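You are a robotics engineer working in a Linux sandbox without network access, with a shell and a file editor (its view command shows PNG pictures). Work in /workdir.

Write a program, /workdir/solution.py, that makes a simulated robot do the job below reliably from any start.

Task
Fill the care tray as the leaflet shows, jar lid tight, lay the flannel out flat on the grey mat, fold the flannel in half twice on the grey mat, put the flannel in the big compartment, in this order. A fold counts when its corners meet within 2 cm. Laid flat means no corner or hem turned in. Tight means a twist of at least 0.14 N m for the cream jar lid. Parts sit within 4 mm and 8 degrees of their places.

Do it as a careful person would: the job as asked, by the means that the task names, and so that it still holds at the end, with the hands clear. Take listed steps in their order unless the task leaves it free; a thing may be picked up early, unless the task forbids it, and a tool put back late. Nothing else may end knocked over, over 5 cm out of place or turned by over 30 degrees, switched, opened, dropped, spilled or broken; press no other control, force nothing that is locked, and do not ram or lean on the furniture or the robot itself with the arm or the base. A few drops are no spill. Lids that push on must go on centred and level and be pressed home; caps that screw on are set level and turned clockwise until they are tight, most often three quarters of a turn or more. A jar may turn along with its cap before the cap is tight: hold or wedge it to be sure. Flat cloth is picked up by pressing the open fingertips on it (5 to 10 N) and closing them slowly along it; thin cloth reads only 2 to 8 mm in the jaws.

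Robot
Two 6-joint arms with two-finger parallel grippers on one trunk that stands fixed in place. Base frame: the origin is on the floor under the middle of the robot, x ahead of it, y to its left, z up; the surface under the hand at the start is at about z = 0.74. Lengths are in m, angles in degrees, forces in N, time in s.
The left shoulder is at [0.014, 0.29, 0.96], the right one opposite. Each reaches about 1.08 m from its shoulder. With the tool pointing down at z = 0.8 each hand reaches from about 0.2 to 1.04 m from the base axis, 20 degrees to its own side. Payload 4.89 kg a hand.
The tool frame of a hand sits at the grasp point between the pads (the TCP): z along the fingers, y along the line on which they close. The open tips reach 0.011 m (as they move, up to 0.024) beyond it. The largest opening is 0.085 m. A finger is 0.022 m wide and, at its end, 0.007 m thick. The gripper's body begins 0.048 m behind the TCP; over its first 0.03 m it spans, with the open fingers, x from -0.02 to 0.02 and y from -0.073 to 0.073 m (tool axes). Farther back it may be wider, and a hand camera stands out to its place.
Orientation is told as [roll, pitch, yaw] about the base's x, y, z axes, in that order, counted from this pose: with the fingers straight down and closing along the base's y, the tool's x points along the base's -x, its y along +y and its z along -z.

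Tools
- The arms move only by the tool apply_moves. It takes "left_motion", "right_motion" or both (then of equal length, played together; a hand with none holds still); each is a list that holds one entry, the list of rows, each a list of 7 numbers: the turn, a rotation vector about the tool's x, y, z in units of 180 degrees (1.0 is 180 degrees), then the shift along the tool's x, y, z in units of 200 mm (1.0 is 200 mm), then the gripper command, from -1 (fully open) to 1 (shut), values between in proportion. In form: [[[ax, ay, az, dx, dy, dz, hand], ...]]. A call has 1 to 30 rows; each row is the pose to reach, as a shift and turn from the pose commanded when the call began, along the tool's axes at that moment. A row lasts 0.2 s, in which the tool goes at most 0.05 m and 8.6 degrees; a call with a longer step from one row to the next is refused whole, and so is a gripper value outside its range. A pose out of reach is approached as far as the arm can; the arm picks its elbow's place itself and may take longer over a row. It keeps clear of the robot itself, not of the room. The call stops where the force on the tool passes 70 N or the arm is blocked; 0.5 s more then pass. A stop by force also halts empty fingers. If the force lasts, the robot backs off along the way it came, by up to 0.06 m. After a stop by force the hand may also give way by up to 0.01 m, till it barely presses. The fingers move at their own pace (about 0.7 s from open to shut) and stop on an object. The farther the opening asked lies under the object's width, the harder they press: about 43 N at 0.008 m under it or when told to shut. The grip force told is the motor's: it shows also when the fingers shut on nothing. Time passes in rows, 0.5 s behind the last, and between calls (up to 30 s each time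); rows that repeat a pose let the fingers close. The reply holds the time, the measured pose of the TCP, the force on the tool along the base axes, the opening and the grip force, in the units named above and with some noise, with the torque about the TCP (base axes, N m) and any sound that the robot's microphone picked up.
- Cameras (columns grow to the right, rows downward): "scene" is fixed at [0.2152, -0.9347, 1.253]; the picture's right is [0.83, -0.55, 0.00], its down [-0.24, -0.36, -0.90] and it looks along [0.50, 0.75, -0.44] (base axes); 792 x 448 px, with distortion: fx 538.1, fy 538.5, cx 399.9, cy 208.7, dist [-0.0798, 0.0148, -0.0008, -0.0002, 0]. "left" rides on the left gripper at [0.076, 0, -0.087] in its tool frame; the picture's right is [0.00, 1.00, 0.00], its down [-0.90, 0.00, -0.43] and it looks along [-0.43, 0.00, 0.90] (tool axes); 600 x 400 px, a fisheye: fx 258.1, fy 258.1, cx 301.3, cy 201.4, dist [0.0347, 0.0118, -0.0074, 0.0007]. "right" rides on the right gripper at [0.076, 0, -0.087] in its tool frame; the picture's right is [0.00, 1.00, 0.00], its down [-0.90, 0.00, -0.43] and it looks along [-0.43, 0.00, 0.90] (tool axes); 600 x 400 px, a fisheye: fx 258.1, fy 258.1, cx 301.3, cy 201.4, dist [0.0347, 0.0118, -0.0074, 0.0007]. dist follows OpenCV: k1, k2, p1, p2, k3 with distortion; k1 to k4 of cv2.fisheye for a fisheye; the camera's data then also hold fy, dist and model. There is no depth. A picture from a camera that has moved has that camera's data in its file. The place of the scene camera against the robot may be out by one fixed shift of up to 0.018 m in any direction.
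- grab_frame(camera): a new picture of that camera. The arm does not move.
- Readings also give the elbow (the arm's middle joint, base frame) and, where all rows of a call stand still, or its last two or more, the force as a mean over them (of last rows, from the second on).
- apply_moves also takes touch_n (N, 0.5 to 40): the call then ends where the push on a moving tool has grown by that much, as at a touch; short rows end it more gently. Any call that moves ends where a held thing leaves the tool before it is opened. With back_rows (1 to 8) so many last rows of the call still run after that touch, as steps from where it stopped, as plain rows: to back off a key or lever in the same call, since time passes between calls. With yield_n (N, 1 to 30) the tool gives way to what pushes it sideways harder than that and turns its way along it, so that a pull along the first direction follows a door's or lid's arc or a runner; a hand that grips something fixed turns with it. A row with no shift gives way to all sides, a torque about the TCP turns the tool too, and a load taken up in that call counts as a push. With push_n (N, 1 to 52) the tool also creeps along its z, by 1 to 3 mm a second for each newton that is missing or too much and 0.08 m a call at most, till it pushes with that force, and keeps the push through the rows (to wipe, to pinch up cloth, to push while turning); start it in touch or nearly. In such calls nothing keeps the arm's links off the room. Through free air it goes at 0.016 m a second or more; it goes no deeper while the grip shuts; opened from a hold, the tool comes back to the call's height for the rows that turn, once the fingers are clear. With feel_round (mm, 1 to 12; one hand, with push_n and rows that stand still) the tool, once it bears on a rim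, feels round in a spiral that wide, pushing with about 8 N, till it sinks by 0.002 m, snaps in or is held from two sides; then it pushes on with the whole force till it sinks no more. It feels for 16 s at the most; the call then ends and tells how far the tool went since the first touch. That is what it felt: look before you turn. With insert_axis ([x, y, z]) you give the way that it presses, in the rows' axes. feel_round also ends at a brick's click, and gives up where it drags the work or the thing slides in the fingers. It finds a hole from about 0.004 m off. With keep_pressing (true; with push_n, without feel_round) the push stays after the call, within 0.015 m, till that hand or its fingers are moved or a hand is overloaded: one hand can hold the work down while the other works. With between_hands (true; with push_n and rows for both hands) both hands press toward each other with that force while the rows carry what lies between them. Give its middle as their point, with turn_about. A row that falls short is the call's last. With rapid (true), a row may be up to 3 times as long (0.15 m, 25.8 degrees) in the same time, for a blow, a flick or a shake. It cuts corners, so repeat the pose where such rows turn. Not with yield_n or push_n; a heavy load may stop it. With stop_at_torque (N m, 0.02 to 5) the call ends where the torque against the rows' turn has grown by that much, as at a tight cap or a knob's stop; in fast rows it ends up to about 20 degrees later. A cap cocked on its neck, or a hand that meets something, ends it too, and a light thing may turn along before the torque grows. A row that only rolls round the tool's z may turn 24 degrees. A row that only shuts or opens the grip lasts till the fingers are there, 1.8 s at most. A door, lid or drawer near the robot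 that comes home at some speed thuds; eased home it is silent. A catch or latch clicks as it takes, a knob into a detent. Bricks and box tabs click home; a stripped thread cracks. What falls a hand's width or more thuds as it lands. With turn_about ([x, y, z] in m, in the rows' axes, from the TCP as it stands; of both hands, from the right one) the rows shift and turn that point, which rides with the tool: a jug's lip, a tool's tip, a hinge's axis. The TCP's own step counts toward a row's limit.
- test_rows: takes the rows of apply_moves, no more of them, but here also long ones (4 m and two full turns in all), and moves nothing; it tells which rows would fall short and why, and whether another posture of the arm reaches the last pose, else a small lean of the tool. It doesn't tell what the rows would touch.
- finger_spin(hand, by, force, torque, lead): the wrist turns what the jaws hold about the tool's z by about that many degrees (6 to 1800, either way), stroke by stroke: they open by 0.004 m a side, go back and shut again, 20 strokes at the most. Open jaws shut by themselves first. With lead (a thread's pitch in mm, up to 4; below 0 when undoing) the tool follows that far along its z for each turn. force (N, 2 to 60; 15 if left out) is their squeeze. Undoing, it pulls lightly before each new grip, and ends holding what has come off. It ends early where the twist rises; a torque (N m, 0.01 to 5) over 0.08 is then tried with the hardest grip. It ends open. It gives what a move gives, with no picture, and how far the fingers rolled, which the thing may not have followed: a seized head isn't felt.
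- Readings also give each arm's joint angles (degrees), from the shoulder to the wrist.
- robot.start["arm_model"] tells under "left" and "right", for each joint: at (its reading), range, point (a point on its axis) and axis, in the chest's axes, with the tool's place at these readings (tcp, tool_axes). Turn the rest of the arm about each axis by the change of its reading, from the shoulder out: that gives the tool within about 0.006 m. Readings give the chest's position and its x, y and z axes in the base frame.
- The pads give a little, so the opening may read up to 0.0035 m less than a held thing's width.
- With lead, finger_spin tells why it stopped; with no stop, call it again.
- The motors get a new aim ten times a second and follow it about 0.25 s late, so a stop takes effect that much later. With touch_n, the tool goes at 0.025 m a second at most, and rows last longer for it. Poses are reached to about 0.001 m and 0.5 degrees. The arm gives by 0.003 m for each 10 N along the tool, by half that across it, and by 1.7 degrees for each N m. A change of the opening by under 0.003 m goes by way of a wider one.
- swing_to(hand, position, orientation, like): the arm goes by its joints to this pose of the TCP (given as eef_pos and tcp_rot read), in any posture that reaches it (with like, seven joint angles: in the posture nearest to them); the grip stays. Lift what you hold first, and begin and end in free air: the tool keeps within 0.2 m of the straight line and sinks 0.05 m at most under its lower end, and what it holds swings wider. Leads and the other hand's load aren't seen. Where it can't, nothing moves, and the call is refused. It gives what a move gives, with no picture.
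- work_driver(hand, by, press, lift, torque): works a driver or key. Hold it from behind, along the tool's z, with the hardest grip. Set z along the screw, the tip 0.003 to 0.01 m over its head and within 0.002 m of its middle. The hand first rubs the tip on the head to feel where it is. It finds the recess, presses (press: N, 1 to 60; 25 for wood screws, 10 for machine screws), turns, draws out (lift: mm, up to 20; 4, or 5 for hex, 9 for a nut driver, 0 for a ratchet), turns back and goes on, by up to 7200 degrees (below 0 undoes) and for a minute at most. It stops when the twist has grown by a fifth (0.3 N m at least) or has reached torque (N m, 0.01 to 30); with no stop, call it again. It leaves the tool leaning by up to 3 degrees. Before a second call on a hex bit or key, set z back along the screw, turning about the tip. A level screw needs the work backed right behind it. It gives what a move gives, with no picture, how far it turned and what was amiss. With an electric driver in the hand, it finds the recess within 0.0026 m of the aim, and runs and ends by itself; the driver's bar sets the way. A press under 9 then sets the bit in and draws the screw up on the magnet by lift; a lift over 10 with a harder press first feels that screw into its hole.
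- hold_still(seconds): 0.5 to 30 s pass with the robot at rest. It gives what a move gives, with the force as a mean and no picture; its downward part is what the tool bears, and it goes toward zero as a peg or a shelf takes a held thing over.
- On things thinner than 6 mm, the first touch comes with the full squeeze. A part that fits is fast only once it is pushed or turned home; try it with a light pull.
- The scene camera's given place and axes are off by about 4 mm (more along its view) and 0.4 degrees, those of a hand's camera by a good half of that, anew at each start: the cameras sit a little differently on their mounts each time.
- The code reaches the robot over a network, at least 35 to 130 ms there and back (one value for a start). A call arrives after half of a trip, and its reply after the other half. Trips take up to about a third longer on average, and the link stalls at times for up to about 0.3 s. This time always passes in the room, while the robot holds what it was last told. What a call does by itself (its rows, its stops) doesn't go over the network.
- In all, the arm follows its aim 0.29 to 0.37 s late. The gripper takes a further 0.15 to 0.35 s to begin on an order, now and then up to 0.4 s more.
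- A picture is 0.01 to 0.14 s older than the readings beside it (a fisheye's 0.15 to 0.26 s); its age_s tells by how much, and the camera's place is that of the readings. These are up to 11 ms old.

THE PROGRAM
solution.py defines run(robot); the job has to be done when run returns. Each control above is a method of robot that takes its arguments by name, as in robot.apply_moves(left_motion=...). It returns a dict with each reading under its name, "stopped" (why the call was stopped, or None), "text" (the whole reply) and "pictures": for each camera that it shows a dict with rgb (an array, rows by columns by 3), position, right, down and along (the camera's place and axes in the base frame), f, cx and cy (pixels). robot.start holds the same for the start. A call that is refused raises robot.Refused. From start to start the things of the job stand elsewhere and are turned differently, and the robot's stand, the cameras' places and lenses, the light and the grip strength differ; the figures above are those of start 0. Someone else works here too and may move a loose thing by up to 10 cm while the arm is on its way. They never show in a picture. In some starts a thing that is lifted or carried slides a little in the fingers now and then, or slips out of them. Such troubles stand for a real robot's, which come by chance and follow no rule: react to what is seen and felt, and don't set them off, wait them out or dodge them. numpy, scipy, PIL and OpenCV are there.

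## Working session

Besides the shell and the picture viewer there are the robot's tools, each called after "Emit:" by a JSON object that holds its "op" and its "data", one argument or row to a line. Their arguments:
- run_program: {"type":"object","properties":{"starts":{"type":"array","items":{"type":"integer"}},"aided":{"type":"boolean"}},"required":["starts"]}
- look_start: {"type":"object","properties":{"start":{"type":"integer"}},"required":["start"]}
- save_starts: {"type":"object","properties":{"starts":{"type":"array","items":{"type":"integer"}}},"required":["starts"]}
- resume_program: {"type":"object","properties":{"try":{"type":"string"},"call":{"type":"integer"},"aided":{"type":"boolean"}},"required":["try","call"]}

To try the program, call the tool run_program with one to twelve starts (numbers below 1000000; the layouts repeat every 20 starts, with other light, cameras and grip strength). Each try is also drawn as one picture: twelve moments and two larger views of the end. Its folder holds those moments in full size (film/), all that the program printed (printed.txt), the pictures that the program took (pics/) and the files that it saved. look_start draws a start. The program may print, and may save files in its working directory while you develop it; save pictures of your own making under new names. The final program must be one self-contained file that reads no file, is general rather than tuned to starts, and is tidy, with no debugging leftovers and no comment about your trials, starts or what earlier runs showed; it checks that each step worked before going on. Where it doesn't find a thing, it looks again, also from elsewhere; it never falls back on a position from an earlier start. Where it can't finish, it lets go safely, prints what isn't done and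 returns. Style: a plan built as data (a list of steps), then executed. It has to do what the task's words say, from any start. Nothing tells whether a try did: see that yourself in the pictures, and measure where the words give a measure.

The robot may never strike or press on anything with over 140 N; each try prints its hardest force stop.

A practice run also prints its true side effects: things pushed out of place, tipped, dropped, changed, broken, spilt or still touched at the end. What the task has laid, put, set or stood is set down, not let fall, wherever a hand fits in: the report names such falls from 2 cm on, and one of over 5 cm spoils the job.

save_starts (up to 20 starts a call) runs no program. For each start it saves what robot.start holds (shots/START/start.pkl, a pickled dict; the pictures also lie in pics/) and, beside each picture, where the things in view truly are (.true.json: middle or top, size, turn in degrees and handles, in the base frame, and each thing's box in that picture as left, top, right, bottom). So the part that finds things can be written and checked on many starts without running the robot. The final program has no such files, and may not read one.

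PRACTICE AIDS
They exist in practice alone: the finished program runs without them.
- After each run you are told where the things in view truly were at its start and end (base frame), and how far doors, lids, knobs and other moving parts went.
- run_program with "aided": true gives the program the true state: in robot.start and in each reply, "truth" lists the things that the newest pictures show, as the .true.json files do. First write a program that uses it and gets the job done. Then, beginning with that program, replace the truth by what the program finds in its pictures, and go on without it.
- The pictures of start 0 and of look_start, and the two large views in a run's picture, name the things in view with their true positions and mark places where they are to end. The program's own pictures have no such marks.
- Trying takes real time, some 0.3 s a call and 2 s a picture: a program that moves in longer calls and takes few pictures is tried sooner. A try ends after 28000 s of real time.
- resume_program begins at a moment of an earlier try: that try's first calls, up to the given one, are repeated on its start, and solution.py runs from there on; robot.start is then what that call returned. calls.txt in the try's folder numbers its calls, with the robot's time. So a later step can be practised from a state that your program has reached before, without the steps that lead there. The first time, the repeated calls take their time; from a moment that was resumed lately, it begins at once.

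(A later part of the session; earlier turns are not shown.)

```bash
cd /workdir && wc -l src/*.py dev/*.py && cat src/e_cloth.py
```

```text
   226 src/a_base.py
   203 src/b_view.py
    88 src/c_job.py
   518 src/d_tray.py
   634 src/e_cloth.py
    26 dev/an4.py
    28 dev/an5.py
    18 dev/an6.py
    26 dev/an7.py
    46 dev/base.py
    24 dev/cam.py
    24 dev/corners.py
    84 dev/devlib.py
   469 dev/e_cloth_030.py
   538 dev/e_cloth_032.py
   547 dev/e_cloth_034.py
   610 dev/e_cloth_051.py
   650 dev/e_cloth_052.py
   493 dev/e_cloth_old.py
    16 dev/edge.py
    13 dev/exp.py
    19 dev/flatview.py
    30 dev/fold2.py
     6 dev/m1.py
     6 dev/m2.py
    25 dev/mock.py
    11 dev/mont.py
    10 dev/pick.py
     8 dev/sheet.py
     3 dev/stack.py
    17 dev/story.py
    21 dev/t1.py
    11 dev/t10.py
    28 dev/t2.py
    92 dev/t3.py
     6 dev/t4.py
    51 dev/t5.py
    13 dev/t6.py
    21 dev/t7.py
    12 dev/t8.py
    24 dev/t9.py
    13 dev/tagged.py
    16 dev/trace.py
     7 dev/truth.py
  5731 total
# ---------------------------------------------------------------- seeing the flannel

CLOTH = 0.26

Tip = namedtuple("Tip", "xy angle inward rough")


class Cloth:
    """The flannel's silhouette: its points, its outline and the tips that stick out of it."""

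    def __init__(self, chart, contour):
        self.chart = chart
        self.mask = cv2.drawContours(np.zeros(chart.seen.shape, np.uint8), [contour], 0, 1, -1)
        self.points = chart.xy[self.mask > 0]
        self.outline = chart.place(contour)
        self.middle = self.points.mean(0)
        self.share = len(self.points) * chart.cell ** 2 / CLOTH ** 2
        rim = cv2.dilate(self.mask, np.ones((7, 7))) > 0
        self.whole = chart.seen[rim].all() and not (rim[[0, -1]].any() or rim[:, [0, -1]].any())
        self.tips = self.find_tips(contour[:, 0])

    def find_tips(self, contour):
        cell = self.chart.cell
        radius = round(0.024 / cell)
        disc = cv2.circle(np.zeros((2 * radius + 1,) * 2, np.float32), (radius, radius), radius, 1, -1)
        filled = cv2.filter2D(self.mask.astype(np.float32), -1, disc / disc.sum(), borderType=cv2.BORDER_CONSTANT)
        angles = 360 * filled[contour[:, 1], contour[:, 0]] - 12
        light = cv2.GaussianBlur(np.log(self.chart.rgb[..., :2].sum(-1) + 10), (0, 0), 0.002 / cell)
        slope = np.hypot(*np.gradient(light, cell))
        inner = cv2.erode(self.mask, np.ones((round(0.011 / cell),) * 2)) > 0
        tips = []
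        for k in np.argsort(angles):
            xy = self.outline[k]
            if angles[k] > 145:
                break
            if (angles[k] > angles[np.linalg.norm(self.outline - xy, axis=1) < 0.018].min()
                    or any(np.linalg.norm(xy - tip.xy) < 0.02 for tip in tips)):
                continue
            near = np.linalg.norm(self.chart.xy - xy, axis=-1) < 0.04
            rough = np.percentile(slope[near & inner], 90) if (near & inner).any() else 50.0
            tips.append(Tip(xy, angles[k], unit(self.chart.xy[near & (self.mask > 0)].mean(0) - xy), rough))
        return tips

    def sides(self, yaw):
        """In axes turned by yaw, the offsets of the near, right, far and left side, each without its ends."""
        local = (self.outline - self.middle) @ yawed(yaw)[:2, :2]
        central = np.abs(local) < 0.8 * np.percentile(np.abs(local), 85, axis=0)
        return [local[central[:, 1 - axis] & (sign * local[:, axis] > 0), axis] for sign in (-1, 1) for axis in (0, 1)]

    def box(self, forward):
        """The rectangle along the straight sides: its pose, with x nearest to forward, and its size."""
        yaw = min(forward + np.arange(-45, 45, 0.25), key=lambda yaw: np.mean(
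            np.concatenate([np.abs(side - np.median(side)) for side in self.sides(yaw)])))
        low, high = np.reshape([np.median(side) for side in self.sides(yaw)], (2, 2))
        return Pose(at(self.middle + yawed(yaw)[:2, :2] @ (low + high) / 2, MAT_TOP), yawed(yaw)), high - low

    def extent(self, forward):
        """The length and width over all, with whatever sticks out."""
        return np.ptp(self.outline @ self.box(forward)[0].R[:2, :2], axis=0)

    def edge_at(self, xy, inward):
        """Where the silhouette begins on the line through xy that runs inward."""
        offsets = self.points - xy
        on_line = np.abs(offsets @ across(inward)) < 0.005
        return xy + inward * (offsets[on_line] @ inward).min() if on_line.any() else xy

    def corners(self, forward):
        """The outermost points toward near right, near left, far left and far right."""
        return np.array([self.outline[(self.outline @ heading(forward + turn)).argmax()]
                         for turn in (-135, 135, 45, -45)])

    def flaws(self, forward):
        """The corners, and the way from each to where its two hems would meet if they ran on straight."""
        box, size = self.box(forward)
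        local = (self.outline - box.xy) @ box.R[:2, :2] / (size / 2)

        def hem(axis, sign, end):
            """The offset of a hem at one of its ends, going by its two halves."""
            halves = [np.median(local[(sign * local[:, axis] > 0) & between(half * local[:, 1 - axis], 0, 0.75), axis])
                      for half in (end, -end)]
            return halves[0] + 0.8 * (halves[0] - halves[1])

        meets = [(hem(0, x, y), hem(1, y, x), 0) for x, y in ((-1, -1), (-1, 1), (1, 1), (1, -1))]
        corners = self.corners(box.yaw)
        return corners, box.carry(meets * np.r_[size / 2, 0])[:, :2] - corners


def is_cloth(rgb):
    _, red, blue = shades(rgb)
    return (blue < -0.47) & (red > -0.25) & (red < 0.32)


def spot_cloth(views, middle, reach, z=MAT_TOP + 0.003):
    chart = Chart(views, middle - reach, middle + reach, z, 0.001 if reach < 0.35 else 0.002)
    yellow = is_cloth(cv2.GaussianBlur(chart.rgb, (0, 0), 1.0)) & chart.seen
    yellow = cv2.morphologyEx(yellow.astype(np.uint8), cv2.MORPH_OPEN, np.ones((4, 4)))
    contours, _ = cv2.findContours(yellow, cv2.RETR_EXTERNAL, cv2.CHAIN_APPROX_NONE)
    largest = max(contours, key=cv2.contourArea, default=None)
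    if largest is None or cv2.contourArea(largest) * chart.cell ** 2 < 0.1 * CLOTH ** 2:
        return None
    return Cloth(chart, largest)


def hand_for(job, xy):
    return "right" if xy[1] < job.mat.p[1] - 0.15 else "left"


def see_cloth(job, middle, height=0.36):
    """Looks at the flannel, from the side on which it lies, until all of it is in the picture."""
    elsewhere = [job.mat.xy + offset for offset in ((0, 0.25), (0, 0), (-0.2, 0.15), (-0.15, -0.1), (0, -0.35))]
    views = []
    for _ in range(8):
        hand = hand_for(job, middle)
        job.park(*(other for other in HANDS if other != hand))
        views.append(job.look(hand, middle, height))
        cloth = spot_cloth(views, middle, 0.3)
        if cloth is not None and cloth.whole and np.linalg.norm(cloth.middle - middle) < 0.07:
            job.cloth = cloth
            return cloth
        if cloth is not None:
            middle, height = cloth.middle, min(max(height, 0.36) + 0.04 * (not cloth.whole), 0.44)
        elif elsewhere:
            middle, height = elsewhere.pop(0), 0.42
    raise Trouble("the flannel is not to be seen")


# ---------------------------------------------------------------- holding the flannel

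P = dict(side=0.257, ins=0.014, rest=2.5, rounds=25, bare=0.0, drag=0.012, d0=0.0035, ltilt=28, stilt=15, aoff=-0.0007, sweep=0.58, share=1.0, tol=0.007, until=1e9, iron=6, roll=3, pat=8, inner=0.035)


@dataclass
class Nip:
    """Where and how a hand pinches the cloth."""
    xy: np.ndarray                      # midway between the open fingertips
    closing: np.ndarray                 # the line on which they close
    opening: float
    sweep: float = 0.0                  # at 0.5 the hand moves so that the finger on the closing side stays put
    tipping: tuple = (0.0, 0.0)         # toward where and by how many degrees the gripper leans
    yaw: float = 0.0                    # of the two yaws that suit, the hand takes the one nearer to this
    slide: float = 0.0                  # it lands upright so far out on the side it leans to, and slides the top layer in

    @property
    def axes(self):
        yaw = self.yaw + wrap(bearing(self.closing) - 90 - self.yaw, 180)
        return leant(self.tipping) @ yawed(yaw) @ DOWN


def leant(toward):
    """The turn that leans an upright thing toward a plane vector, by as many degrees as that is long."""
    return turned(np.radians(at(across(toward), 0)))


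def fingertips_at(arms, hand, place, axes):
    """The tool pose that has the shut fingertips at that place."""
    axes = arms.leaning(hand, Pose(place - TIP * axes[:, 2], axes)).R
    return Pose(place - TIP * axes[:, 2], axes)


def holding_cloth(job, hand):
    return job.arms.opening[hand] == SHUT and job.arms.width(hand) > 0.0007


def press_through(job, track, push):
    """Plays rows with the fingertips pressed down, and goes on where cloth that shifts in the jaws stops the call."""
    for _ in range(4):
        stop = all(track.values()) and job.arms.play(track, push_n=push)["stopped"]
        if not stop or "left the tool" not in stop:
            return
        done = int(stop.split()[3])
        track = {hand: (rows[done - 1:done] * 3 * bool(rows[done:]) + rows[done:])[-30:] for hand, rows in track.items()}
        log("RESUMED PRESS", done)


def nip_pose(job, hand, nip, height, slid=0.0, tipped=0.0):
    """The tool pose for a nip, that high over the ground and so far on with its slide and its lean."""
    xy = nip.xy + (1 - slid) * nip.slide * unit(nip.tipping)
    axes = leant((tipped - 1) * bool(nip.slide) * np.array(nip.tipping)) @ nip.axes
    return fingertips_at(job.arms, hand, at(xy, ground(job, nip.xy) + 0.011 * abs(nip.axes[2, 0]) + height), axes)


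def touch_down(job, nips):
    job.arms.move(**{hand: [nip.opening, nip_pose(job, hand, nip, 0.1)] for hand, nip in nips.items()})
    for step, height in ((0.03, 0.017), (0.005, 0.003)):
        job.arms.move(step, **{hand: [nip_pose(job, hand, nip, height)] for hand, nip in nips.items()})


def nip_rows(job, nips):
    """The rows in which pressed fingertips slide, lean and shut."""
    stages = [(0, 0)] * 3
    if any(nip.slide for nip in nips.values()):
        stages += [(k / 3, 0) for k in (1, 2, 3, 3)] + [(1, k / 5) for k in (1, 2, 3, 4, 5, 5, 5)]
    count = min(int(min(nip.opening for nip in nips.values()) / 0.0033) + 1, 15)
    track = {}
    for hand, nip in nips.items():
        poses = [nip_pose(job, hand, nip, 0.003, *stage) for stage in stages]
        track[hand] = [(pose, nip.opening) for pose in poses]
        track[hand] += [(poses[-1].shifted(at(nip.closing, 0) * nip.sweep * (nip.opening - opening)), opening)
                        for opening in [*np.linspace(nip.opening, SHUT, count), SHUT]]
    return track


def pinch(job, nips):
    """Presses the fingertips on the cloth and shuts them on it; a hand that catches nothing tries again, wider."""
    for _ in range(3):
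        touch_down(job, nips)
        press_through(job, nip_rows(job, nips), 8)
        nips = {hand: nip for hand, nip in nips.items() if not holding_cloth(job, hand)}
        if not nips:
            return
        log("AGAIN", list(nips))
        job.arms.move(0.02, **{hand: [job.arms.pose(hand).shifted(0.02 * UP)] for hand in nips})
        for nip in nips.values():
            nip.xy, nip.opening = nip.xy + 0.006 * nip.sweep * nip.closing, nip.opening + 0.006
    raise Trouble("the flannel was not caught")


def lift_off(job, hands):
    """Draws the hands back along their fingers and sets them upright."""
    arms = job.arms
    paths = {}
    for hand in hands:
        back = arms.leaning(hand, arms.pose(hand).nudged((0, 0, -0.025, 0, 0, 0)))
        paths[hand] = [back, arms.leaning(hand, upright(back.xy, max(back.p[2], 0.88), back.yaw))]
    try:
        arms.move(0.03, **paths)
    except Blocked:         # cloth that clings to an open finger stops the call as it comes off
        arms.move(0.03, **paths)


def let_go(job, hands, onward=np.zeros(2)):
    """Opens the fingers, strokes on along the cloth and lifts the hands."""
    arms = job.arms
    arms.move(0.01, **{hand: [0.03, arms.pose(hand).shifted(at(onward, 0))] for hand in hands})
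    lift_off(job, hands)


def unpinch(job, nips, neat=False):
    """Undoes pinches with the fingertips pressed on the cloth, which draws the pleats out again."""
    track = {}
    for hand, nip in nips.items():
        now = job.arms.pose(hand)
        outward = -at(unit((now.R @ nip.axes.T @ at(nip.closing, 0))[:2]), 0)
        track[hand] = [(now.shifted((nip.sweep + 0.3 * neat) * opening * outward), opening)
                       for opening in np.r_[0, 0, 0, np.linspace(0, 1, 10), 1] * (nip.opening + 0.008)]
    press_through(job, track, 7)
    lift_off(job, nips)


def iron(job, strokes, stretch):
    """Presses the hands on two places of the cloth, draws them apart, and smooths each with a stroke of one fingertip."""
    nips = {hand: Nip(place - 0.034 * way, way, 0.012, yaw=-30 * SIDE[hand]) for hand, (place, way) in strokes.items()}
    touch_down(job, nips)
    apart, track = unit(nips["left"].xy - nips["right"].xy), {}
    for hand, nip in nips.items():
        poses = [job.arms.pose(hand).shifted(at(SIDE[hand] * apart * share * stretch / 2, 0))
                 for share in (0, 0, 0, 0, 0.25, 0.5, 0.75, 1, 1)]
        track[hand] = [(pose, nip.opening) for pose in poses]
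        track[hand] += [(poses[-1].shifted(at(nip.closing * (opening - nip.opening) / 2, tip_length(opening) - tip_length(nip.opening))), opening)
                        for opening in [*np.linspace(nip.opening, 0.068, 15), 0.068]]
    press_through(job, track, P["iron"])
    lift_off(job, HANDS)


def roll_out(job, hand, corner, way):
    """Brings out a corner that is turned under, by drawing the cloth above it inward and part of the way back."""
    nip = Nip(corner, across(way), 0.007, yaw=-30 * SIDE[hand])
    touch_down(job, {hand: nip})
    now = job.arms.pose(hand)
    path = np.r_[0, 0, 0, np.linspace(0, -0.028, 12), -0.028, np.linspace(-0.028, -0.012, 7), -0.012]
    press_through(job, {hand: [(now.shifted(at(way * distance, 0)), nip.opening) for distance in path]}, 8)
    lift_off(job, [hand])


class Line:
    """Both hands take hold of the flannel and then move together, as the two ends of a line."""

    def __init__(self, job, nips):
        self.job, self.arms, self.nips = job, job.arms, nips
        for hand in HANDS:
            nips[hand].yaw = wrap(bearing(nips["left"].xy - nips["right"].xy) - 90) - SIDE[hand] * 50
        pinch(job, nips)
        left, right = (nips[hand].xy + nips[hand].sweep * nips[hand].opening * nips[hand].closing for hand in HANDS)
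        self.middle, self.span = (left + right) / 2, np.linalg.norm(left - right)
        self.turn = wrap(bearing(left - right) - 90)

    def at(self, middle, height, turn=0.0, tipping=(0.0, 0.0), slack=0.0, roll=0.0):
        """The hands' poses with the fingertips that high over the mat; roll lifts the left end about the right one."""
< truncated lines 334-391 >
...----------------------------------------- laying the flannel flat

def drag_out(job, tip, bite):
    """Hangs the flannel from one tip and draws it out; a deep bite takes only the upper of two layers."""
    hand = hand_for(job, tip.xy)
    job.park(*(other for other in HANDS if other != hand))
    pinch(job, {hand: Nip(tip.xy + bite * tip.inward, across(tip.inward), 0.034)})
    draw_out(job, hand)


def spread(job, cloth, tips, neat, turn=0.0):
    """Lifts the flannel by two tips, pulls it taut between them and draws it out over the mat.

    A neat spread takes a clean hem just inside its corners, lays it down the way it lay and smooths the pleats out.
    Gives the two places at which it let go.
    """
    left, right = sorted(tips, key=lambda tip: -tip.xy[1])
    along = unit(left.xy - right.xy)
    inward = across(along) * np.sign(across(along) @ (cloth.middle - left.xy))
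    nips = {}
    for hand, tip in zip(HANDS, (left, right)):
        sideways = -SIDE[hand] * along
        side_hem = cloth.edge_at(tip.xy + 0.02 * sideways + 0.013 * inward, sideways)
        hem = cloth.edge_at(side_hem + 0.024 * sideways, inward)
        nips[hand] = Nip(hem + 0.013 * inward, sideways, 0.032, 0.5) if neat else Nip(tip.xy + 0.016 * tip.inward, inward, 0.034)
    line = Line(job, nips)
    way = heading(turn + (180 if neat and inward[0] > 0 else 0))
    lane = job.mat.xy + ((min(-0.03, 0.63 - job.mat.p[0]), 0.02) if turn else (0, 0.005) if neat else (0, 0.04))
    if way[0] < 0:
        back, ahead = 0.16, 0.135
    else:
        back, ahead = 0.22 if turn else min(0.26 if neat else 0.33, lane[0] - 0.35), 0.1 if neat else 0.115
    start, end, length = lane - back * way, lane + ahead * way, back + ahead
    ramp = [(0.0, 0.258), (length - 0.255, 0.228)] if neat else [(0.0, 0.28), (length - 0.17, 0.155)]
    high = ramp[0][1] + (0.03 if neat else 0.05)
    line.span -= 0.008
    line.move(0.04, *(line.at(line.middle + share ** 1.5 * (start - line.middle), 0.035 + share * (high - 0.035),
                              line.turn + share ** 2 * (turn - line.turn)) for share in np.linspace(0, 1, 5)))
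    line.pull_taut(start, high, turn)
    line.span -= 0.006
    line.move(0.03, *(line.at(start + distance * way, height, turn) for distance, height in ramp),
              line.at(end - 0.05 * way, 0.03, turn), line.at(end, 0.004, turn))
    log("SPREAD", neat, way[0], line.span, turn)
    places = [job.arms.pose(hand).xy for hand in HANDS]
    if neat:
        unpinch(job, nips, neat)
    else:
        let_go(job, HANDS)
    return places


def within_grasp(job, hand, xy):
    """Whether a hand gets down there, clear of the tray and of the leaflet behind the mat."""
    return (job.room_beside_tray(xy) > 0.035 and xy[0] < job.mat.p[0] + MAT_SIZE[0] / 2 + 0.005
            and np.linalg.norm(xy - job.arms.shoulder[hand][:2]) < 0.97)


def best_pair(job, cloth, shunned, held):
    """The two tips that are most likely the ends of one hem, and how far they are from looking so."""
    best = (np.inf, None)
    for a in cloth.tips:
        for b in cloth.tips:
            length = np.linalg.norm(a.xy - b.xy)
            along = unit(a.xy - b.xy)
            if not (0.78 * CLOTH < length < 1.25 * CLOTH and along[1] > 0.6
                    and within_grasp(job, "left", a.xy) and within_grasp(job, "right", b.xy)):
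                continue
            side = (cloth.points - a.xy) @ across(along)
            beyond = min((side > 0.005).mean(), (side < -0.005).mean())
            cost = abs(length - CLOTH) / 0.02 + beyond / 0.04 + max(0, abs(along[0]) - 0.5)
            cost += sum(max(0, abs(tip.angle - 90) - 8) / 25 + min(tip.rough, 30) / 25 + 2 * shunned(tip) for tip in (a, b))
            cost += 3 * (bool(held) and np.linalg.norm(np.subtract(held, (a.xy, b.xy)), axis=1).max() < 0.065)
            if cost < best[0]:
                best = (cost, (a, b))
    return best


def best_tip(job, cloth, shunned, angle):
    """The tip within grasp that is nearest to that angle; where there is none, a spot that is clear of the tray's walls."""
    tips = [tip for tip in cloth.tips if within_grasp(job, hand_for(job, tip.xy), tip.xy)]
    if tips:
        return min(tips, key=lambda tip: abs(tip.angle - angle) + 40 * shunned(tip) + 40 * (tip.xy[1] > job.mat.p[1] + 0.15))
    depth = cv2.distanceTransform(cloth.mask, cv2.DIST_L2, 3)[cloth.mask > 0] * cloth.chart.cell
    local = job.tray.inverse().carry(np.c_[cloth.points, np.zeros(len(depth))])[:, :2] - COMPARTMENT[:2]
    room = np.maximum(job.room_beside_tray(cloth.points), (COMPARTMENT_SIZE / 2 - np.abs(local)).min(1))
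    return Tip(cloth.points[np.minimum(depth, room - 0.015).argmax()] - 0.016 * heading(0), 180, heading(0), 0)


def spread_out(job, cloth):
    """Whether the whole square shows, all of it on the mat."""
    box, size = cloth.box(job.mat.yaw)
    corners = job.mat.inverse().carry(np.c_[cloth.corners(box.yaw), np.zeros(4)])[:, :2]
    return cloth.share > 0.98 and size.min() > CLOTH - 0.006 and (np.abs(corners) < MAT_SIZE / 2 - 0.003).all()


def smooth_corners(job, cloth, tolerance):
    """Irons the flannel square along its diagonals and rolls out stubborn corners; tells whether it then lies flat."""
    before, rolled = np.full(4, np.inf), np.zeros(4, bool)
    for attempt in range(7):
        corners, flaws = cloth.flaws(job.mat.yaw)
        square = corners + flaws
        diagonals = np.linalg.norm(square[2:] - square[:2], axis=1)
        short = diagonals.max() - diagonals
        sides = np.linalg.norm(square - np.roll(square, 1, 0), axis=1)
        outward = np.array([unit(corner - cloth.middle) for corner in corners])
        flaws -= outward * np.minimum((flaws * outward).sum(1, keepdims=True), 0)
        sizes = np.linalg.norm(flaws, axis=1)
        log("flat?", cloth.share, cloth.box(job.mat.yaw)[1], sizes, "short", short, "sides", sides)
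        if sizes.max() > 0.03 or not spread_out(job, cloth):
            break
        poor = sizes >= tolerance
        whole = cloth.share > P["share"] and sides.min() > P["side"]
        if attempt and whole and not poor.any() and short.max() < 0.004 + 0.001 * attempt:
            return True
        stubborn = poor & (sizes > before - 0.002)
        if (stubborn & rolled).any() or (attempt > 1 and not whole and not poor.any()):
            break
        ways = [unit(flaw + 0.006 * out) for flaw, out in zip(flaws, outward)]
        show(job, cloth, "iron" + ",".join("%d%s" % (1e3 * size, "r" * int(r)) for size, r in zip(sizes, stubborn)) + "k%d" % (1e3 * (short[0] - short[1])))
        for k in np.flatnonzero(stubborn):
            roll_out(job, "left" if k in (1, 2) else "right", corners[k], ways[k])
        for k in np.argsort(short):
            ends = dict(zip(HANDS, (1, 3) if k else (2, 0)))
            if not attempt or not whole or poor[k::2].any() or short[k] > 0.004:
                iron(job, {hand: (corners[end] - 0.02 * outward[end], ways[end]) for hand, end in ends.items()},
                     min(0.004 + short[k], 0.017))
        before, rolled = np.where(stubborn, np.inf, sizes), rolled | stubborn
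        cloth = see_cloth(job, cloth.middle)
    return False


def lay_flat(job):
    """Works the flannel out, round by round, until the whole square lies smooth on the mat."""
    middle = job.mat.xy + (0, 0.26) if job.cloth is None else job.cloth.middle
    missed, held, shares = [], [], []

    def shunned(tip):
        return sum(np.linalg.norm(tip.xy - xy) < 0.015 for xy in missed)

    for attempt in range(P["rounds"]):
        if job.arms.readings["clock"] > P["until"]:
            break
        cloth = see_cloth(job, middle)
        tips = []
        try:
            if spread_out(job, cloth) and smooth_corners(job, cloth, P["tol"] + 0.0005 * max(attempt - 6, 0)):
                return show(job, job.cloth, "FLAT")
            cloth = job.cloth
            shares.append(cloth.share)
            patience = 2 if cloth.share > 0.9 else 3
            stalled = len(shares) > patience and max(shares[-patience:]) < max(shares[:-patience]) + 0.06
            shares = [] if stalled else shares
            cost, tips = best_pair(job, cloth, shunned, held)
            if cost > 9 or cloth.share < 0.3 or (stalled and cloth.share < 0.8):
                tips = [best_tip(job, cloth, shunned, 90 * stalled)]
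            show(job, cloth, "%.1f" % cost, tips)
            if len(tips) == 1:
                held = drag_out(job, *tips, 0.036 if stalled else 0.016)
            else:
                square = all(abs(tip.angle - 90) < 20 for tip in tips)
                held = spread(job, cloth, tips, cloth.share > (0.55 if square else 0.8), -50 * stalled)
            missed = []
        except Trouble as trouble:
            log("MISSED", trouble)
            STORY.append("x" + str(trouble)[-12:])
            missed += [tip.xy for tip in tips]
            put_cloth_down(job)
        middle = job.mat.xy - (0.03, -0.03)
    raise Trouble("the flannel does not lie flat")


# ---------------------------------------------------------------- folding the flannel

SPINE = 20                  # the bearing at which the first fold is laid: both arms can work on it there


def hang_in_half(job, line, turn, way, end, end_height, roll=0.0):
    """Lifts the cloth by a line, so that it hangs in half, and lays it down so; the leading half ends underneath.

    It comes down on a shallow slope, which drags the hems back instead of tucking them under.
    """
    high, start = CLOTH / 2 + 0.017, end - 0.21 * way
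    line.move(0.02, *(line.at(line.middle + share * (start - line.middle), high, line.turn + share * (turn - line.turn))
                      for share in np.linspace(0, 1, 8)))
    log("HANG", job.arms.width("left"), job.arms.width("right"))
    line.move(0.015, line.at(start + 0.005 * way, 0.126, turn, roll=roll), line.at(start + 0.09 * way, 0.08, turn, roll=roll),
              line.at(end - 0.04 * way, 0.027, turn, 20 * way), line.at(end, end_height, turn, 20 * way))
    let_go(job, HANDS, 0.015 * way)
    return see_cloth(job, end - 0.06 * way, 0.28)


def fold_once(job):
    """Folds the square by the middles of its side hems."""
    cloth = see_cloth(job, job.cloth.middle, 0.33)
    box, _ = cloth.box(job.mat.yaw)
    forward, left = box.R[:2, 0], box.R[:2, 1]
    corners, flaws = cloth.flaws(box.yaw)
    near_right, near_left, far_left, far_right = corners + flaws / 2
    nips = {}
    for hand, far, near in (("left", far_left, near_left), ("right", far_right, near_right)):
        inward = -SIDE[hand] * left
        nips[hand] = Nip(cloth.edge_at((far + near) / 2, inward) + 0.014 * inward, forward, 0.034)
    way = heading(SPINE - 90)
    cloth = hang_in_half(job, Line(job, nips), SPINE - 90, way, job.mat.xy + (-0.01, 0) + 0.062 * way, 0.007)
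    show(job, cloth, "fold1")
    excess = cloth.extent(SPINE) - (CLOTH, CLOTH / 2)
    if (excess > (0.016, 0.011)).any() or cloth.share < 0.5:
        open_strip(job)
        raise Trouble("the first fold is not neat")


def open_strip(job):
    """Undoes the first fold: spreads the flannel by the corners of the upper layer."""
    if job.arms.readings["clock"] > P["until"]: return
    cloth = job.cloth
    corners = cloth.corners(cloth.box(SPINE)[0].yaw)[1:3]
    spread(job, cloth, [Tip(corner, 90, unit(cloth.middle - corner), 0) for corner in corners], True)


def open_square(job):
    """Undoes both folds: draws the flannel out by the corner of the top layer."""
    if job.arms.readings["clock"] > P["until"]: return
    cloth = job.cloth
    corner = cloth.corners(cloth.box(SPINE)[0].yaw)[2]
    drag_out(job, Tip(corner, 90, unit(cloth.middle - corner), 0), 0.04)


def fold_again(job):
    """Folds the strip by its middle. At the open side the left hand slides the upper layer back to get at the lower one."""
    cloth = job.cloth
    box, _ = cloth.box(SPINE)
    along, left = box.R[:2, 0], box.R[:2, 1]
    middle = box.xy + P["aoff"] * along
    hem = cloth.edge_at(middle, -left)
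    nips = {"left": Nip(hem - (P["d0"] + P["drag"]) * left, along, 0.034, tipping=P["ltilt"] * left, slide=P["drag"]),
            "right": Nip(cloth.edge_at(middle, left) + 0.012 * left, along, 0.034, tipping=-15 * left)}
    line = Line(job, nips)
    line.move(0.02, line.at(line.middle, 0.045, line.turn))
    view = job.view("left")
    below = np.array([[at(hem + a * along - b * left, MAT_TOP + 0.002) for a in np.linspace(-0.008, 0.008, 9)] for b in np.linspace(0.008, 0.03, 9)])
    share = is_cloth(view.sample(view.project(below))).mean()
    glance(view, below, "under%.2f" % share)
    if share > 0.15:
        line.move(0.01, line.at(line.middle, 0.008, line.turn))
        unpinch(job, nips)
        see_cloth(job, box.xy, 0.28)
        open_strip(job)
        raise Trouble("the lower layer was not caught")
    cloth = hang_in_half(job, line, box.yaw, -along, job.mat.xy - 0.1 * along, 0.014, P["roll"])
    show(job, cloth, "fold2")
    if cloth.extent(SPINE).max() > 0.1435:
        open_square(job)
        raise Trouble("the second fold is not neat")


def stow(job):
    """Carries the folded flannel by its spine and draws it over the tray's wall into the big compartment."""
    arms, cloth = job.arms, job.cloth
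    job.park("left")
    find_tray_again(job)
    for attempt in range(4):
        box, _ = cloth.box(SPINE)
        inward = box.R[:2, 0]
        spine = cloth.edge_at(box.xy + (0, 0.012, -0.012, 0)[attempt] * across(inward), inward)
        nips = {"right": Nip(spine + (P["inner"] - 0.005) / 2 * inward, inward, P["inner"] + 0.005, P["sweep"], -8 * inward, SPINE - 90)}
        pinch(job, nips)
        log("HANG", 0.0, arms.width("right"))
        if 0.0028 < arms.width("right") < 0.0055 or attempt == 3:
            break
        unpinch(job, nips)
        cloth = see_cloth(job, box.xy, 0.28)
        show(job, cloth, "fold2")
    yaw = wrap(job.tray.yaw, 90)
    way, middle = heading(yaw - 90), job.tray.carry(COMPARTMENT)[:2]
    wall, rim = middle - way * TRAY_SIZE[0] / 2, job.tray.p[2] + RIM

    def past_wall(distance, height, lean=0):
        return fingertips_at(arms, "right", at(wall + distance * way, rim + height), leant(lean * way) @ yawed(yaw) @ DOWN)

    here = arms.pose("right")
    arms.go("right", upright(here.xy + 0.02 * inward, 0.84, here.yaw), upright(here.xy + 0.05 * inward, 0.92, here.yaw),
            past_wall(-0.05, 0.125), step=0.025)
    arms.go("right", past_wall(-0.04, 0.095), past_wall(0.0, 0.095), past_wall(0.04, 0.08, P["stilt"] / 2), past_wall(0.072, 0.044, P["stilt"]),
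            past_wall(0.108, 0.01, P["stilt"]), past_wall(0.14, COMPARTMENT_FLOOR - RIM + 0.011, P["stilt"]), step=0.012)
    if not holding_cloth(job, "right"):
        raise Trouble("the flannel slipped out of the fingers")
    let_go(job, ["right"])
    cloth = see_cloth(job, middle, 0.28)
    show(job, cloth, "stowed")
```

```bash
cd /workdir && python3 dev/story.py 053 | sed -e 's/\[\[[^]]*\],\[[^]]*\],\[[^]]*\],\[[^]]*\]\]//g' | cut -c200-700; sed -n 278,345p src/e_cloth.py; cat dev/t6.py dev/devlib.py dev/pick.py dev/flatview.py dev/fold2.py dev/tagged.py
```

```text
8 o0.26 gap 15] w0.0,4.0 [138.0,140.0] [stowed s0.29 o0.26 gap 9]

[fold2 s0.28 o0.26 gap 15] w0.0,3.3 [138.0,134.0] [stowed s0.28 o0.25 gap 26]

[138.0,135.0] [fold2 s0.28 o0.26 gap 19] 




s0.28 o0.27 gap 18] w0.0,4.5 [137.0,136.0] [stowed s0.28 o0.25 gap 18]

2,0,3,1k-5) [FLAT s1.06 o1.00] w2.8,2.5 [270.0,133.0] [fold1 s0.54 o0.51 gap 2 7] (under0.02) w2.3,2.4 [139.0,135.0] [fold2 s0.28 o0.27 gap 16] 


,4.7 [136.0,136.0] [stowed s0.28 o0.25 gap 14]

iron10,3,1,1k-7) 1.04(1.9)N-T 


267.0,131.0] [fold1 s0.52 o0.50 gap 6 13] (under0.00) w2.4,1.5 [137.0,135.0] [fold2 s0.28 o0.26 gap 20] 








,4.0 [138.0,140.0] [stowed s0.29 o0.26 gap 18]

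3,2.7 [137.0,135.0] [fold2 s0.28 o0.26 gap 20] w0.0,5.4 [143.0,132.0] [stowed s0.29 o0.25 gap 28]
    def __init__(self, job, nips):
        self.job, self.arms, self.nips = job, job.arms, nips
        for hand in HANDS:
            nips[hand].yaw = wrap(bearing(nips["left"].xy - nips["right"].xy) - 90) - SIDE[hand] * 50
        pinch(job, nips)
        left, right = (nips[hand].xy + nips[hand].sweep * nips[hand].opening * nips[hand].closing for hand in HANDS)
        self.middle, self.span = (left + right) / 2, np.linalg.norm(left - right)
        self.turn = wrap(bearing(left - right) - 90)

    def at(self, middle, height, turn=0.0, tipping=(0.0, 0.0), slack=0.0, roll=0.0):
        """The hands' poses with the fingertips that high over the mat; roll lifts the left end about the right one."""
        left, span = heading(turn + 90), self.span - slack
        right_end, rolled = at(middle - span / 2 * left, MAT_TOP + height), leant(-roll * left)
        ends = {"left": right_end + rolled @ at(span * left, 0), "right": right_end}
        return {hand: fingertips_at(self.arms, hand, ends[hand], rolled @ leant(tipping) @ yawed(turn - self.turn) @ self.nips[hand].axes)
                for hand in HANDS}

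    def move(self, step, *stations):
        self.arms.move(step, **{hand: [station[hand] for station in stations] for hand in HANDS})
        if not all(holding_cloth(self.job, hand) for hand in HANDS):
            raise Trouble("the flannel slipped out of the fingers")

    def pull_taut(self, middle, height, turn):
        for _ in range(2):
            apart = self.at(middle, height, turn, slack=max(-0.11, self.span - 1.42 * CLOTH))
            track = self.arms.track({hand: [apart[hand]] for hand in HANDS}, 0.002)
            taut = self.arms.play({hand: rows[:30] for hand, rows in track.items()}, touch_n=2.5)["stopped"]
            self.span = np.linalg.norm(np.subtract(*(self.arms.pose(hand).carry((0, 0, TIP)) for hand in HANDS)))
            if taut:
                break


def draw_out(job, hand):
    """Draws the flannel that hangs from one hand out over the mat, so that it lies as a kite, and lets it go."""
    arms = job.arms

    def over_mat(x, y, height):
        place = job.mat.xy + (x, 0.06 + SIDE[hand] * y)
        return arms.leaning(hand, upright(place, MAT_TOP + TIP + height, -90 * SIDE[hand]))

    now = arms.pose(hand)
    clear = 1.1 if job.room_beside_tray(now.xy) < 0.05 else 0.98
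    arms.go(hand, arms.leaning(hand, upright(now.xy, max(now.p[2], clear), now.yaw)), over_mat(-0.26, -0.15, 0.385))
    arms.go(hand, over_mat(-0.26, -0.15, 0.355), over_mat(-0.13, -0.16, 0.318), over_mat(-0.07, -0.11, 0.275),
            over_mat(-0.06, 0.1, 0.045), over_mat(-0.06, 0.15, 0.007), step=0.035)
    let_go(job, [hand])


def put_cloth_down(job):
    """After a mishap: lays down whatever still hangs from a hand, and takes the hands away."""
    arms = job.arms
    for attempt in range(5):
        holder = next((hand for hand in HANDS if holding_cloth(job, hand) and arms.pose(hand).p[2] > 0.81), None)
        others = [hand for hand in HANDS if hand != holder]
        try:
            arms.move(**{hand: [max(arms.opening[hand], 0.03)] for hand in others})
            if attempt:
                away = unit(arms.pose("left").xy - arms.pose("right").xy)
                arms.move(0.02, **{hand: [arms.pose(hand).shifted(at(0.03 * SIDE[hand] * away, 0.03))] for hand in HANDS})
            job.park(*others)
            if holder:
                draw_out(job, holder)
            return
        except Blocked as blocked:
            log("BLOCKED AGAIN", blocked)
    raise Trouble("the hands cannot get clear")


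def run(robot):
    robot = Spy(robot); job = Job(Arms(robot)); n = start_number()
    try:
        find_mat(job); log('mat', job.mat.p, job.mat.yaw, job.mount_error['left'])
        find_tray(job); clear_mat(job); log('tray', job.tray.p, job.tray.yaw, job.mount_error['right'])
        P['until'] = 430
        while job.arms.readings['clock'] < P['until']:
            log("CYCLE")
            try:
                lay_flat(job); fold_once(job); fold_again(job); stow(job); break
            except Trouble as e:
                log('TROUBLE', e); STORY.append('TROUBLE %s' % e); put_cloth_down(job)
    except Trouble as e: print('TROUBLE', e); log('TROUBLE', e)

# ---- development only
import pickle, time, os, sys
class Spy:
    """Logs every call into log.txt and keeps the pictures."""
    def __init__(s, robot):
        s.r = robot; s.start = robot.start; s.Refused = robot.Refused; s.n = 0; s.read = {k: v for k, v in robot.start.items() if k != 'pictures'}; s.truth = {t['name']: t for t in robot.start.get('truth') or []}
    def __getattr__(s, name):
        def f(**kw):
            t = time.time(); rep = getattr(s.r, name)(**kw)
            if name != 'test_rows': s.n += 1
            for th in rep.get('truth') or []: s.truth[th['name']] = th
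            s.read.update({k: v for k, v in rep.items() if k != 'pictures'})
            if name == 'grab_frame':
                pickle.dump({'pic': dict(rep['pictures'][kw['camera']]), 'cam': kw['camera'], 'read': s.read}, open('p%03d.pkl' % s.n, 'wb'))
                log('#%d pic %s' % (s.n, kw['camera']), fltxt(rep))
            elif name == 'test_rows': log('   test', rep['text'][:150])
            else:
                hs = [h for h in HANDS if h + '_motion' in kw or kw.get('hand') == h]
                extra = [l for l in rep['text'].split('\n') if not l.startswith(('clock', 'left_', 'right_', 'chest', 'left joints', 'right joints'))]
                log('#%d %s t=%.0f' % (s.n, name[:5], rep['clock']), {k: v for k, v in kw.items() if 'motion' not in k} or '', *['%s %s %s F%s w%.4f' % (h[0], rep[h + '_eef_pos'], rep[h + '_tcp_rot'], rep[h + '_force'], rep[h + '_width']) for h in hs], *[e.replace('the force on the tool changed by as much as was asked; the commanded pose now lies on the row\'s line, as far along as the tool got', 'touch') for e in extra])
            return rep
        return f
def fltxt(rep):
    for t in rep.get('truth') or []:
        if t['name'] == 'flannel': return 'FL %s open %s top %s' % (t['own_corners'], t['lies_open'], t['top_z'])
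    return ''
def log(*a):
    with open('log.txt', 'a') as f: print(*[np.round(x, 4).tolist() if isinstance(x, (np.ndarray, float)) else x for x in a], file=f)
def variant():
    import fcntl
    with open('/workdir/dev/queue', 'r+') as f:
        fcntl.flock(f, fcntl.LOCK_EX); L = f.read().strip().split('\n'); f.seek(0); f.truncate(); f.write('\n'.join(L[1:]) + '\n')
    log('VARIANT', L[0]); return eval(L[0])
def load_view(f, mount=np.zeros(6)):
    d = pickle.load(open(f, 'rb')); r = d['read']; h = d['cam']
    tool = Pose(np.array(r[h + '_eef_pos']), Rotation.from_euler('xyz', r[h + '_tcp_rot'], degrees=True).as_matrix() @ DOWN)
    v = View(d['pic'], tool, r[h + '_width'], mount); v.truth = {t['name']: t for t in r.get('truth') or []}; v.hand = h; return v
def chart_image(ch): return np.ascontiguousarray(np.clip(ch.rgb * (0.35 + 0.65 * ch.seen[..., None]), 0, 255).astype(np.uint8)[::-1, ::-1, ::-1])
def chart_px(ch, p): return (int(round(ch.rgb.shape[1] - 1 - (p[1] - ch.low[1]) / ch.cell)), int(round(ch.rgb.shape[0] - 1 - (p[0] - ch.low[0]) / ch.cell)))
SHOWN = [0]; STORY = []
def show(job, cloth, tag, pair=None):
    ch = cloth.chart; im = chart_image(ch); t = job.arms.robot.truth.get('flannel')
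    for tip in cloth.tips:
        cv2.circle(im, chart_px(ch, tip.xy), 3, (255, 0, 0), -1); cv2.putText(im, '%d/%d' % (tip.angle, tip.rough), chart_px(ch, tip.xy), 0, 0.45, (255, 255, 255), 1)
    for k in range(0, len(pair or []), 2): cv2.line(im, chart_px(ch, pair[k].xy), chart_px(ch, pair[min(k + 1, len(pair) - 1)].xy), (255, 0, 255), 1 if len(pair) > 1 else 9)
    txt = '%s s%.2f' % (tag, cloth.share)
    if t:
        c = np.array(t['own_corners'])
        for q in c: cv2.circle(im, chart_px(ch, q), 2, (0, 0, 255), -1)
        txt += ' o%.2f' % t['lies_open']
        D = np.linalg.norm(c[:, None] - c[None], axis=-1); d = np.sort(D[np.triu_indices(4, 1)])
        if tag == 'fold1': txt += ' gap %d %d' % tuple(d[:2] * 1000)
        if tag in ('fold2', 'stowed'): txt += ' gap %d' % (d[-1] * 1000)
        if tag in ('fold1', 'fold2', 'stowed'):
            b = cloth.box(20 if tag != 'stowed' else wrap(job.tray.yaw, 90) + 90)[0]; loc = np.round(((c - c.mean(0)) @ b.R) * 1000).astype(int); log('LOC', tag, loc.tolist(), np.round(cloth.box(20)[1] * 1000)); STORY.append(str(loc.tolist()).replace(' ', ''))
    x, y = chart_px(ch, cloth.middle); r = 200; im = cv2.copyMakeBorder(im, r, r, r, r, cv2.BORDER_CONSTANT)[y:y + 2 * r, x:x + 2 * r].copy()
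    cv2.putText(im, txt, (5, 390), 0, 0.6, (0, 0, 0), 4); cv2.putText(im, txt, (5, 390), 0, 0.6, (255, 255, 255), 1)
    cv2.imwrite('c%02d.png' % SHOWN[0], im); SHOWN[0] += 1
    STORY.append(txt)
    log('SHOW', job.arms.robot.n, txt, fltxt({'truth': [t] if t else []}))
def start_number(): return int(os.getcwd().split('start')[-1])
def snap(job, cam, xy=None): pass
def peek(job, hand):
    if hand == "scene":
        rgb = job.arms.call("grab_frame", camera=hand)["pictures"][hand]["rgb"]; im = cv2.resize(np.ascontiguousarray(rgb[40:240, 260:460, ::-1]), (400, 400)); cv2.imwrite("c%02d.png" % SHOWN[0], im); SHOWN[0] += 1; return
    rgb = job.arms.call('grab_frame', camera=hand)['pictures'][hand]['rgb']; im = np.ascontiguousarray(rgb[:, 100:500, ::-1])
    cv2.putText(im, '%s w%.1f' % (hand, job.arms.width(hand) * 1e3), (5, 20), 0, 0.7, (255, 255, 255), 2)
    cv2.imwrite('c%02d.png' % SHOWN[0], im); SHOWN[0] += 1
def own_sheet(cols=6, scale=0.8):
    import glob; sys.path.insert(0, '/workdir/dev'); from mont import mont
    fs = sorted(glob.glob('c??.png'))
    if fs: mont(fs, cols, '/workdir/view/e.png', scale)
def err(job, part, pose):
    t = job.arms.robot.truth.get(part.name)
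    if not t: return ''
    e = (pose.carry((0, 0, part.height / 2)) - t['centre']) * 1e3
    return 'ERR %s yaw %.0f tilt %s' % (np.round(e @ yawed(job.arms.pose('right').yaw), 1).tolist(), wrap(pose.yaw - t['yaw'], part.symmetry) if part.symmetry else 0, t['tilt'])

def glance(view, points, tag):
    im = np.ascontiguousarray(np.clip(view.rgb, 0, 255).astype(np.uint8)[..., ::-1]); px = view.project(points)
    for q in px[[0, -1]][:, [0, -1]].reshape(-1, 2): cv2.circle(im, (int(q[0]), int(q[1])), 2, (0, 0, 255), -1)
    im = np.ascontiguousarray(im[:, 100:500]); cv2.putText(im, tag, (5, 390), 0, 0.6, (255, 255, 255), 1)
    cv2.imwrite('c%02d.png' % SHOWN[0], im); SHOWN[0] += 1; STORY.append(tag); log('SHOW', 0, tag, 's0')
import sys, glob; sys.path.insert(0,'/workdir/dev')
from mont import *
# usage: pick.py RUN cols scale s:a-b s:c ...
run=sys.argv[1]; ims=[]; lab=[]
for it in sys.argv[4:]:
    s,r=it.split(':'); r=[int(x) for x in r.split('-')]
    for k in range(r[0],r[-1]+1):
        f=f'/workdir/runs/{run}_start{s}/c{k:02d}.png'
        if glob.glob(f): ims.append(f); lab.append(f'{s}:{k}')
mont(ims,int(sys.argv[2]),'/workdir/view/a.png',float(sys.argv[3]),lab)
import sys, os; sys.path.insert(0,'/workdir/dev')
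from corners import *
# usage: flatview.py TAGS cols RUN [starts]  enhanced views
tiles=[]; N=int(sys.argv[2]); S=1920//N
for d in sorted(glob.glob(f'/workdir/runs/{sys.argv[3]}_start*')):
    if len(sys.argv)>4 and d.split('start')[-1] not in sys.argv[4].split(','): continue
    for l in open(d+'/log.txt'):
        w=l.split()
        if w and w[0]=='SHOW' and any(w[2].startswith(t) for t in sys.argv[1].split(',')):
            f=d+'/p%03d.pkl'%int(w[1]); v=load_view(f,logged(d,'mat')[1])
            if v.hand=='right': v=load_view(f,logged(d,'tray')[1])
            T=np.array(v.truth['flannel']['own_corners']); m=np.array(v.truth['flannel']['centre'][:2]); R=0.165
            ch=Chart([v],m-R,m+R+0.002,0.745,2*R/S); im=chart_image(ch)[:S,:S].copy()
            g=im.astype(np.float32); y=(g[...,2]>g[...,0]*1.5).astype(np.float32)[...,None]; b=cv2.GaussianBlur(g*y,(0,0),12)/(cv2.GaussianBlur(y,(0,0),12)[...,None]+1e-3)
            g=np.clip(np.where(y>0,(g-b)*3+b*0.9,g),0,255).astype(np.uint8)
            for k,t in enumerate(T): cv2.circle(g,chart_px(ch,t),2,(0,0,255),-1); cv2.putText(g,'%d'%(1e3*(t[2]-.743)),chart_px(ch,t),0,0.45,(255,255,0),1)
            cv2.putText(g,'%s %s'%(d[14:].replace('_start',':'),' '.join(w[2:w.index('FL')])),(3,S-5),0,0.5,(255,255,255),1); tiles.append(g)
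while len(tiles)%N: tiles.append(tiles[0]*0)
cv2.imwrite('/workdir/view/a.png',np.vstack([np.hstack(tiles[k:k+N]) for k in range(0,len(tiles),N)]))
import sys, os; sys.path.insert(0,'/workdir/dev')
from corners import *
# usage: fold2.py TAG cols RUN...   enhanced close-ups
def mats(d):
    s=d.split('start')[-1]
    for dd in [d]+sorted(glob.glob('/workdir/runs/*_start'+s))[::-1]:
        if dd<=d:
            try: return logged(dd,'mat')[1], logged(dd,'tray')[1]
            except Exception: pass
tiles=[]; N=int(sys.argv[2]); S=1920//N
for r in sys.argv[3:]:
  for d in sorted(glob.glob(f'/workdir/runs/{r}_start*')):
    last=None
    for l in open(d+'/log.txt'):
        w=l.split()
        if w and w[0]=='SHOW':
            if w[2] in sys.argv[1].split(',') and (w[2]!=last or len(sys.argv[1].split(','))>1):
                me=mats(d); f=d+'/p%03d.pkl'%int(w[1]); v=load_view(f,me[0])
                if v.hand=='right': v=load_view(f,me[1])
                T=np.array(v.truth['flannel']['own_corners']); m=np.array(v.truth['flannel']['centre'][:2]); gap=np.linalg.norm(T[:,None]-T[None],axis=-1).max()
                R=0.105 if w[2]!='fold1' else 0.16
                if gap<0.06 or w[2]=='fold1':
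                    ch=Chart([v],m-R,m+R+0.002,0.748,2*R/S); im=chart_image(ch)[:S,:S].copy()
                    g=im.astype(np.float32); y=(g[...,2]>g[...,0]*1.5).astype(np.float32)[...,None]; b=cv2.GaussianBlur(g*y,(0,0),12)/(cv2.GaussianBlur(y,(0,0),12)[...,None]+1e-3)
                    g=np.clip(np.where(y>0,(g-b)*3+b*0.9,g),0,255).astype(np.uint8)
                    for k,t in enumerate(T): cv2.circle(g,chart_px(ch,t),2,(0,0,255),-1)
                    cv2.putText(g,'%s %s %s'%(d[14:].replace('_start',':'),w[2][:2],' '.join(w[w.index('gap')+1:w.index('FL')])),(3,S-5),0,0.5,(255,255,255),1); tiles.append(g)
            last=w[2]
while len(tiles)%N: tiles.append(tiles[0]*0)
cv2.imwrite('/workdir/view/a.png',np.vstack([np.hstack(tiles[k:k+N]) for k in range(0,len(tiles),N)]))
import sys, glob; sys.path.insert(0,'/workdir/dev')
from mont import *
# usage: tagged.py RUN cols scale crop tag1,tag2 [starts]
ims=[]; lab=[]; c=int(sys.argv[4])
for d in sorted(glob.glob(f'/workdir/runs/{sys.argv[1]}_start*')):
    s=d.split('start')[-1]
    if len(sys.argv)>6 and s not in sys.argv[6].split(','): continue
    for k,l in enumerate(l.split() for l in open(d+'/log.txt') if l.startswith('SHOW')):
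        if any(l[2].startswith(t) for t in sys.argv[5].split(',')):
            im=cv2.imread(d+'/c%02d.png'%k); o=im[c:400-c,c:400-c].copy()
            if c: cv2.putText(o,' '.join(l[2:l.index('FL')] if 'FL' in l else l[2:]).replace(' s0',' ').replace(' o0',' '),(3,o.shape[0]-5),0,0.45,(255,255,255),1)
            ims.append(o); lab.append(f'{s}:{l[1]}')
mont(ims,int(sys.argv[2]),'/workdir/view/a.png',float(sys.argv[3]),lab)
```

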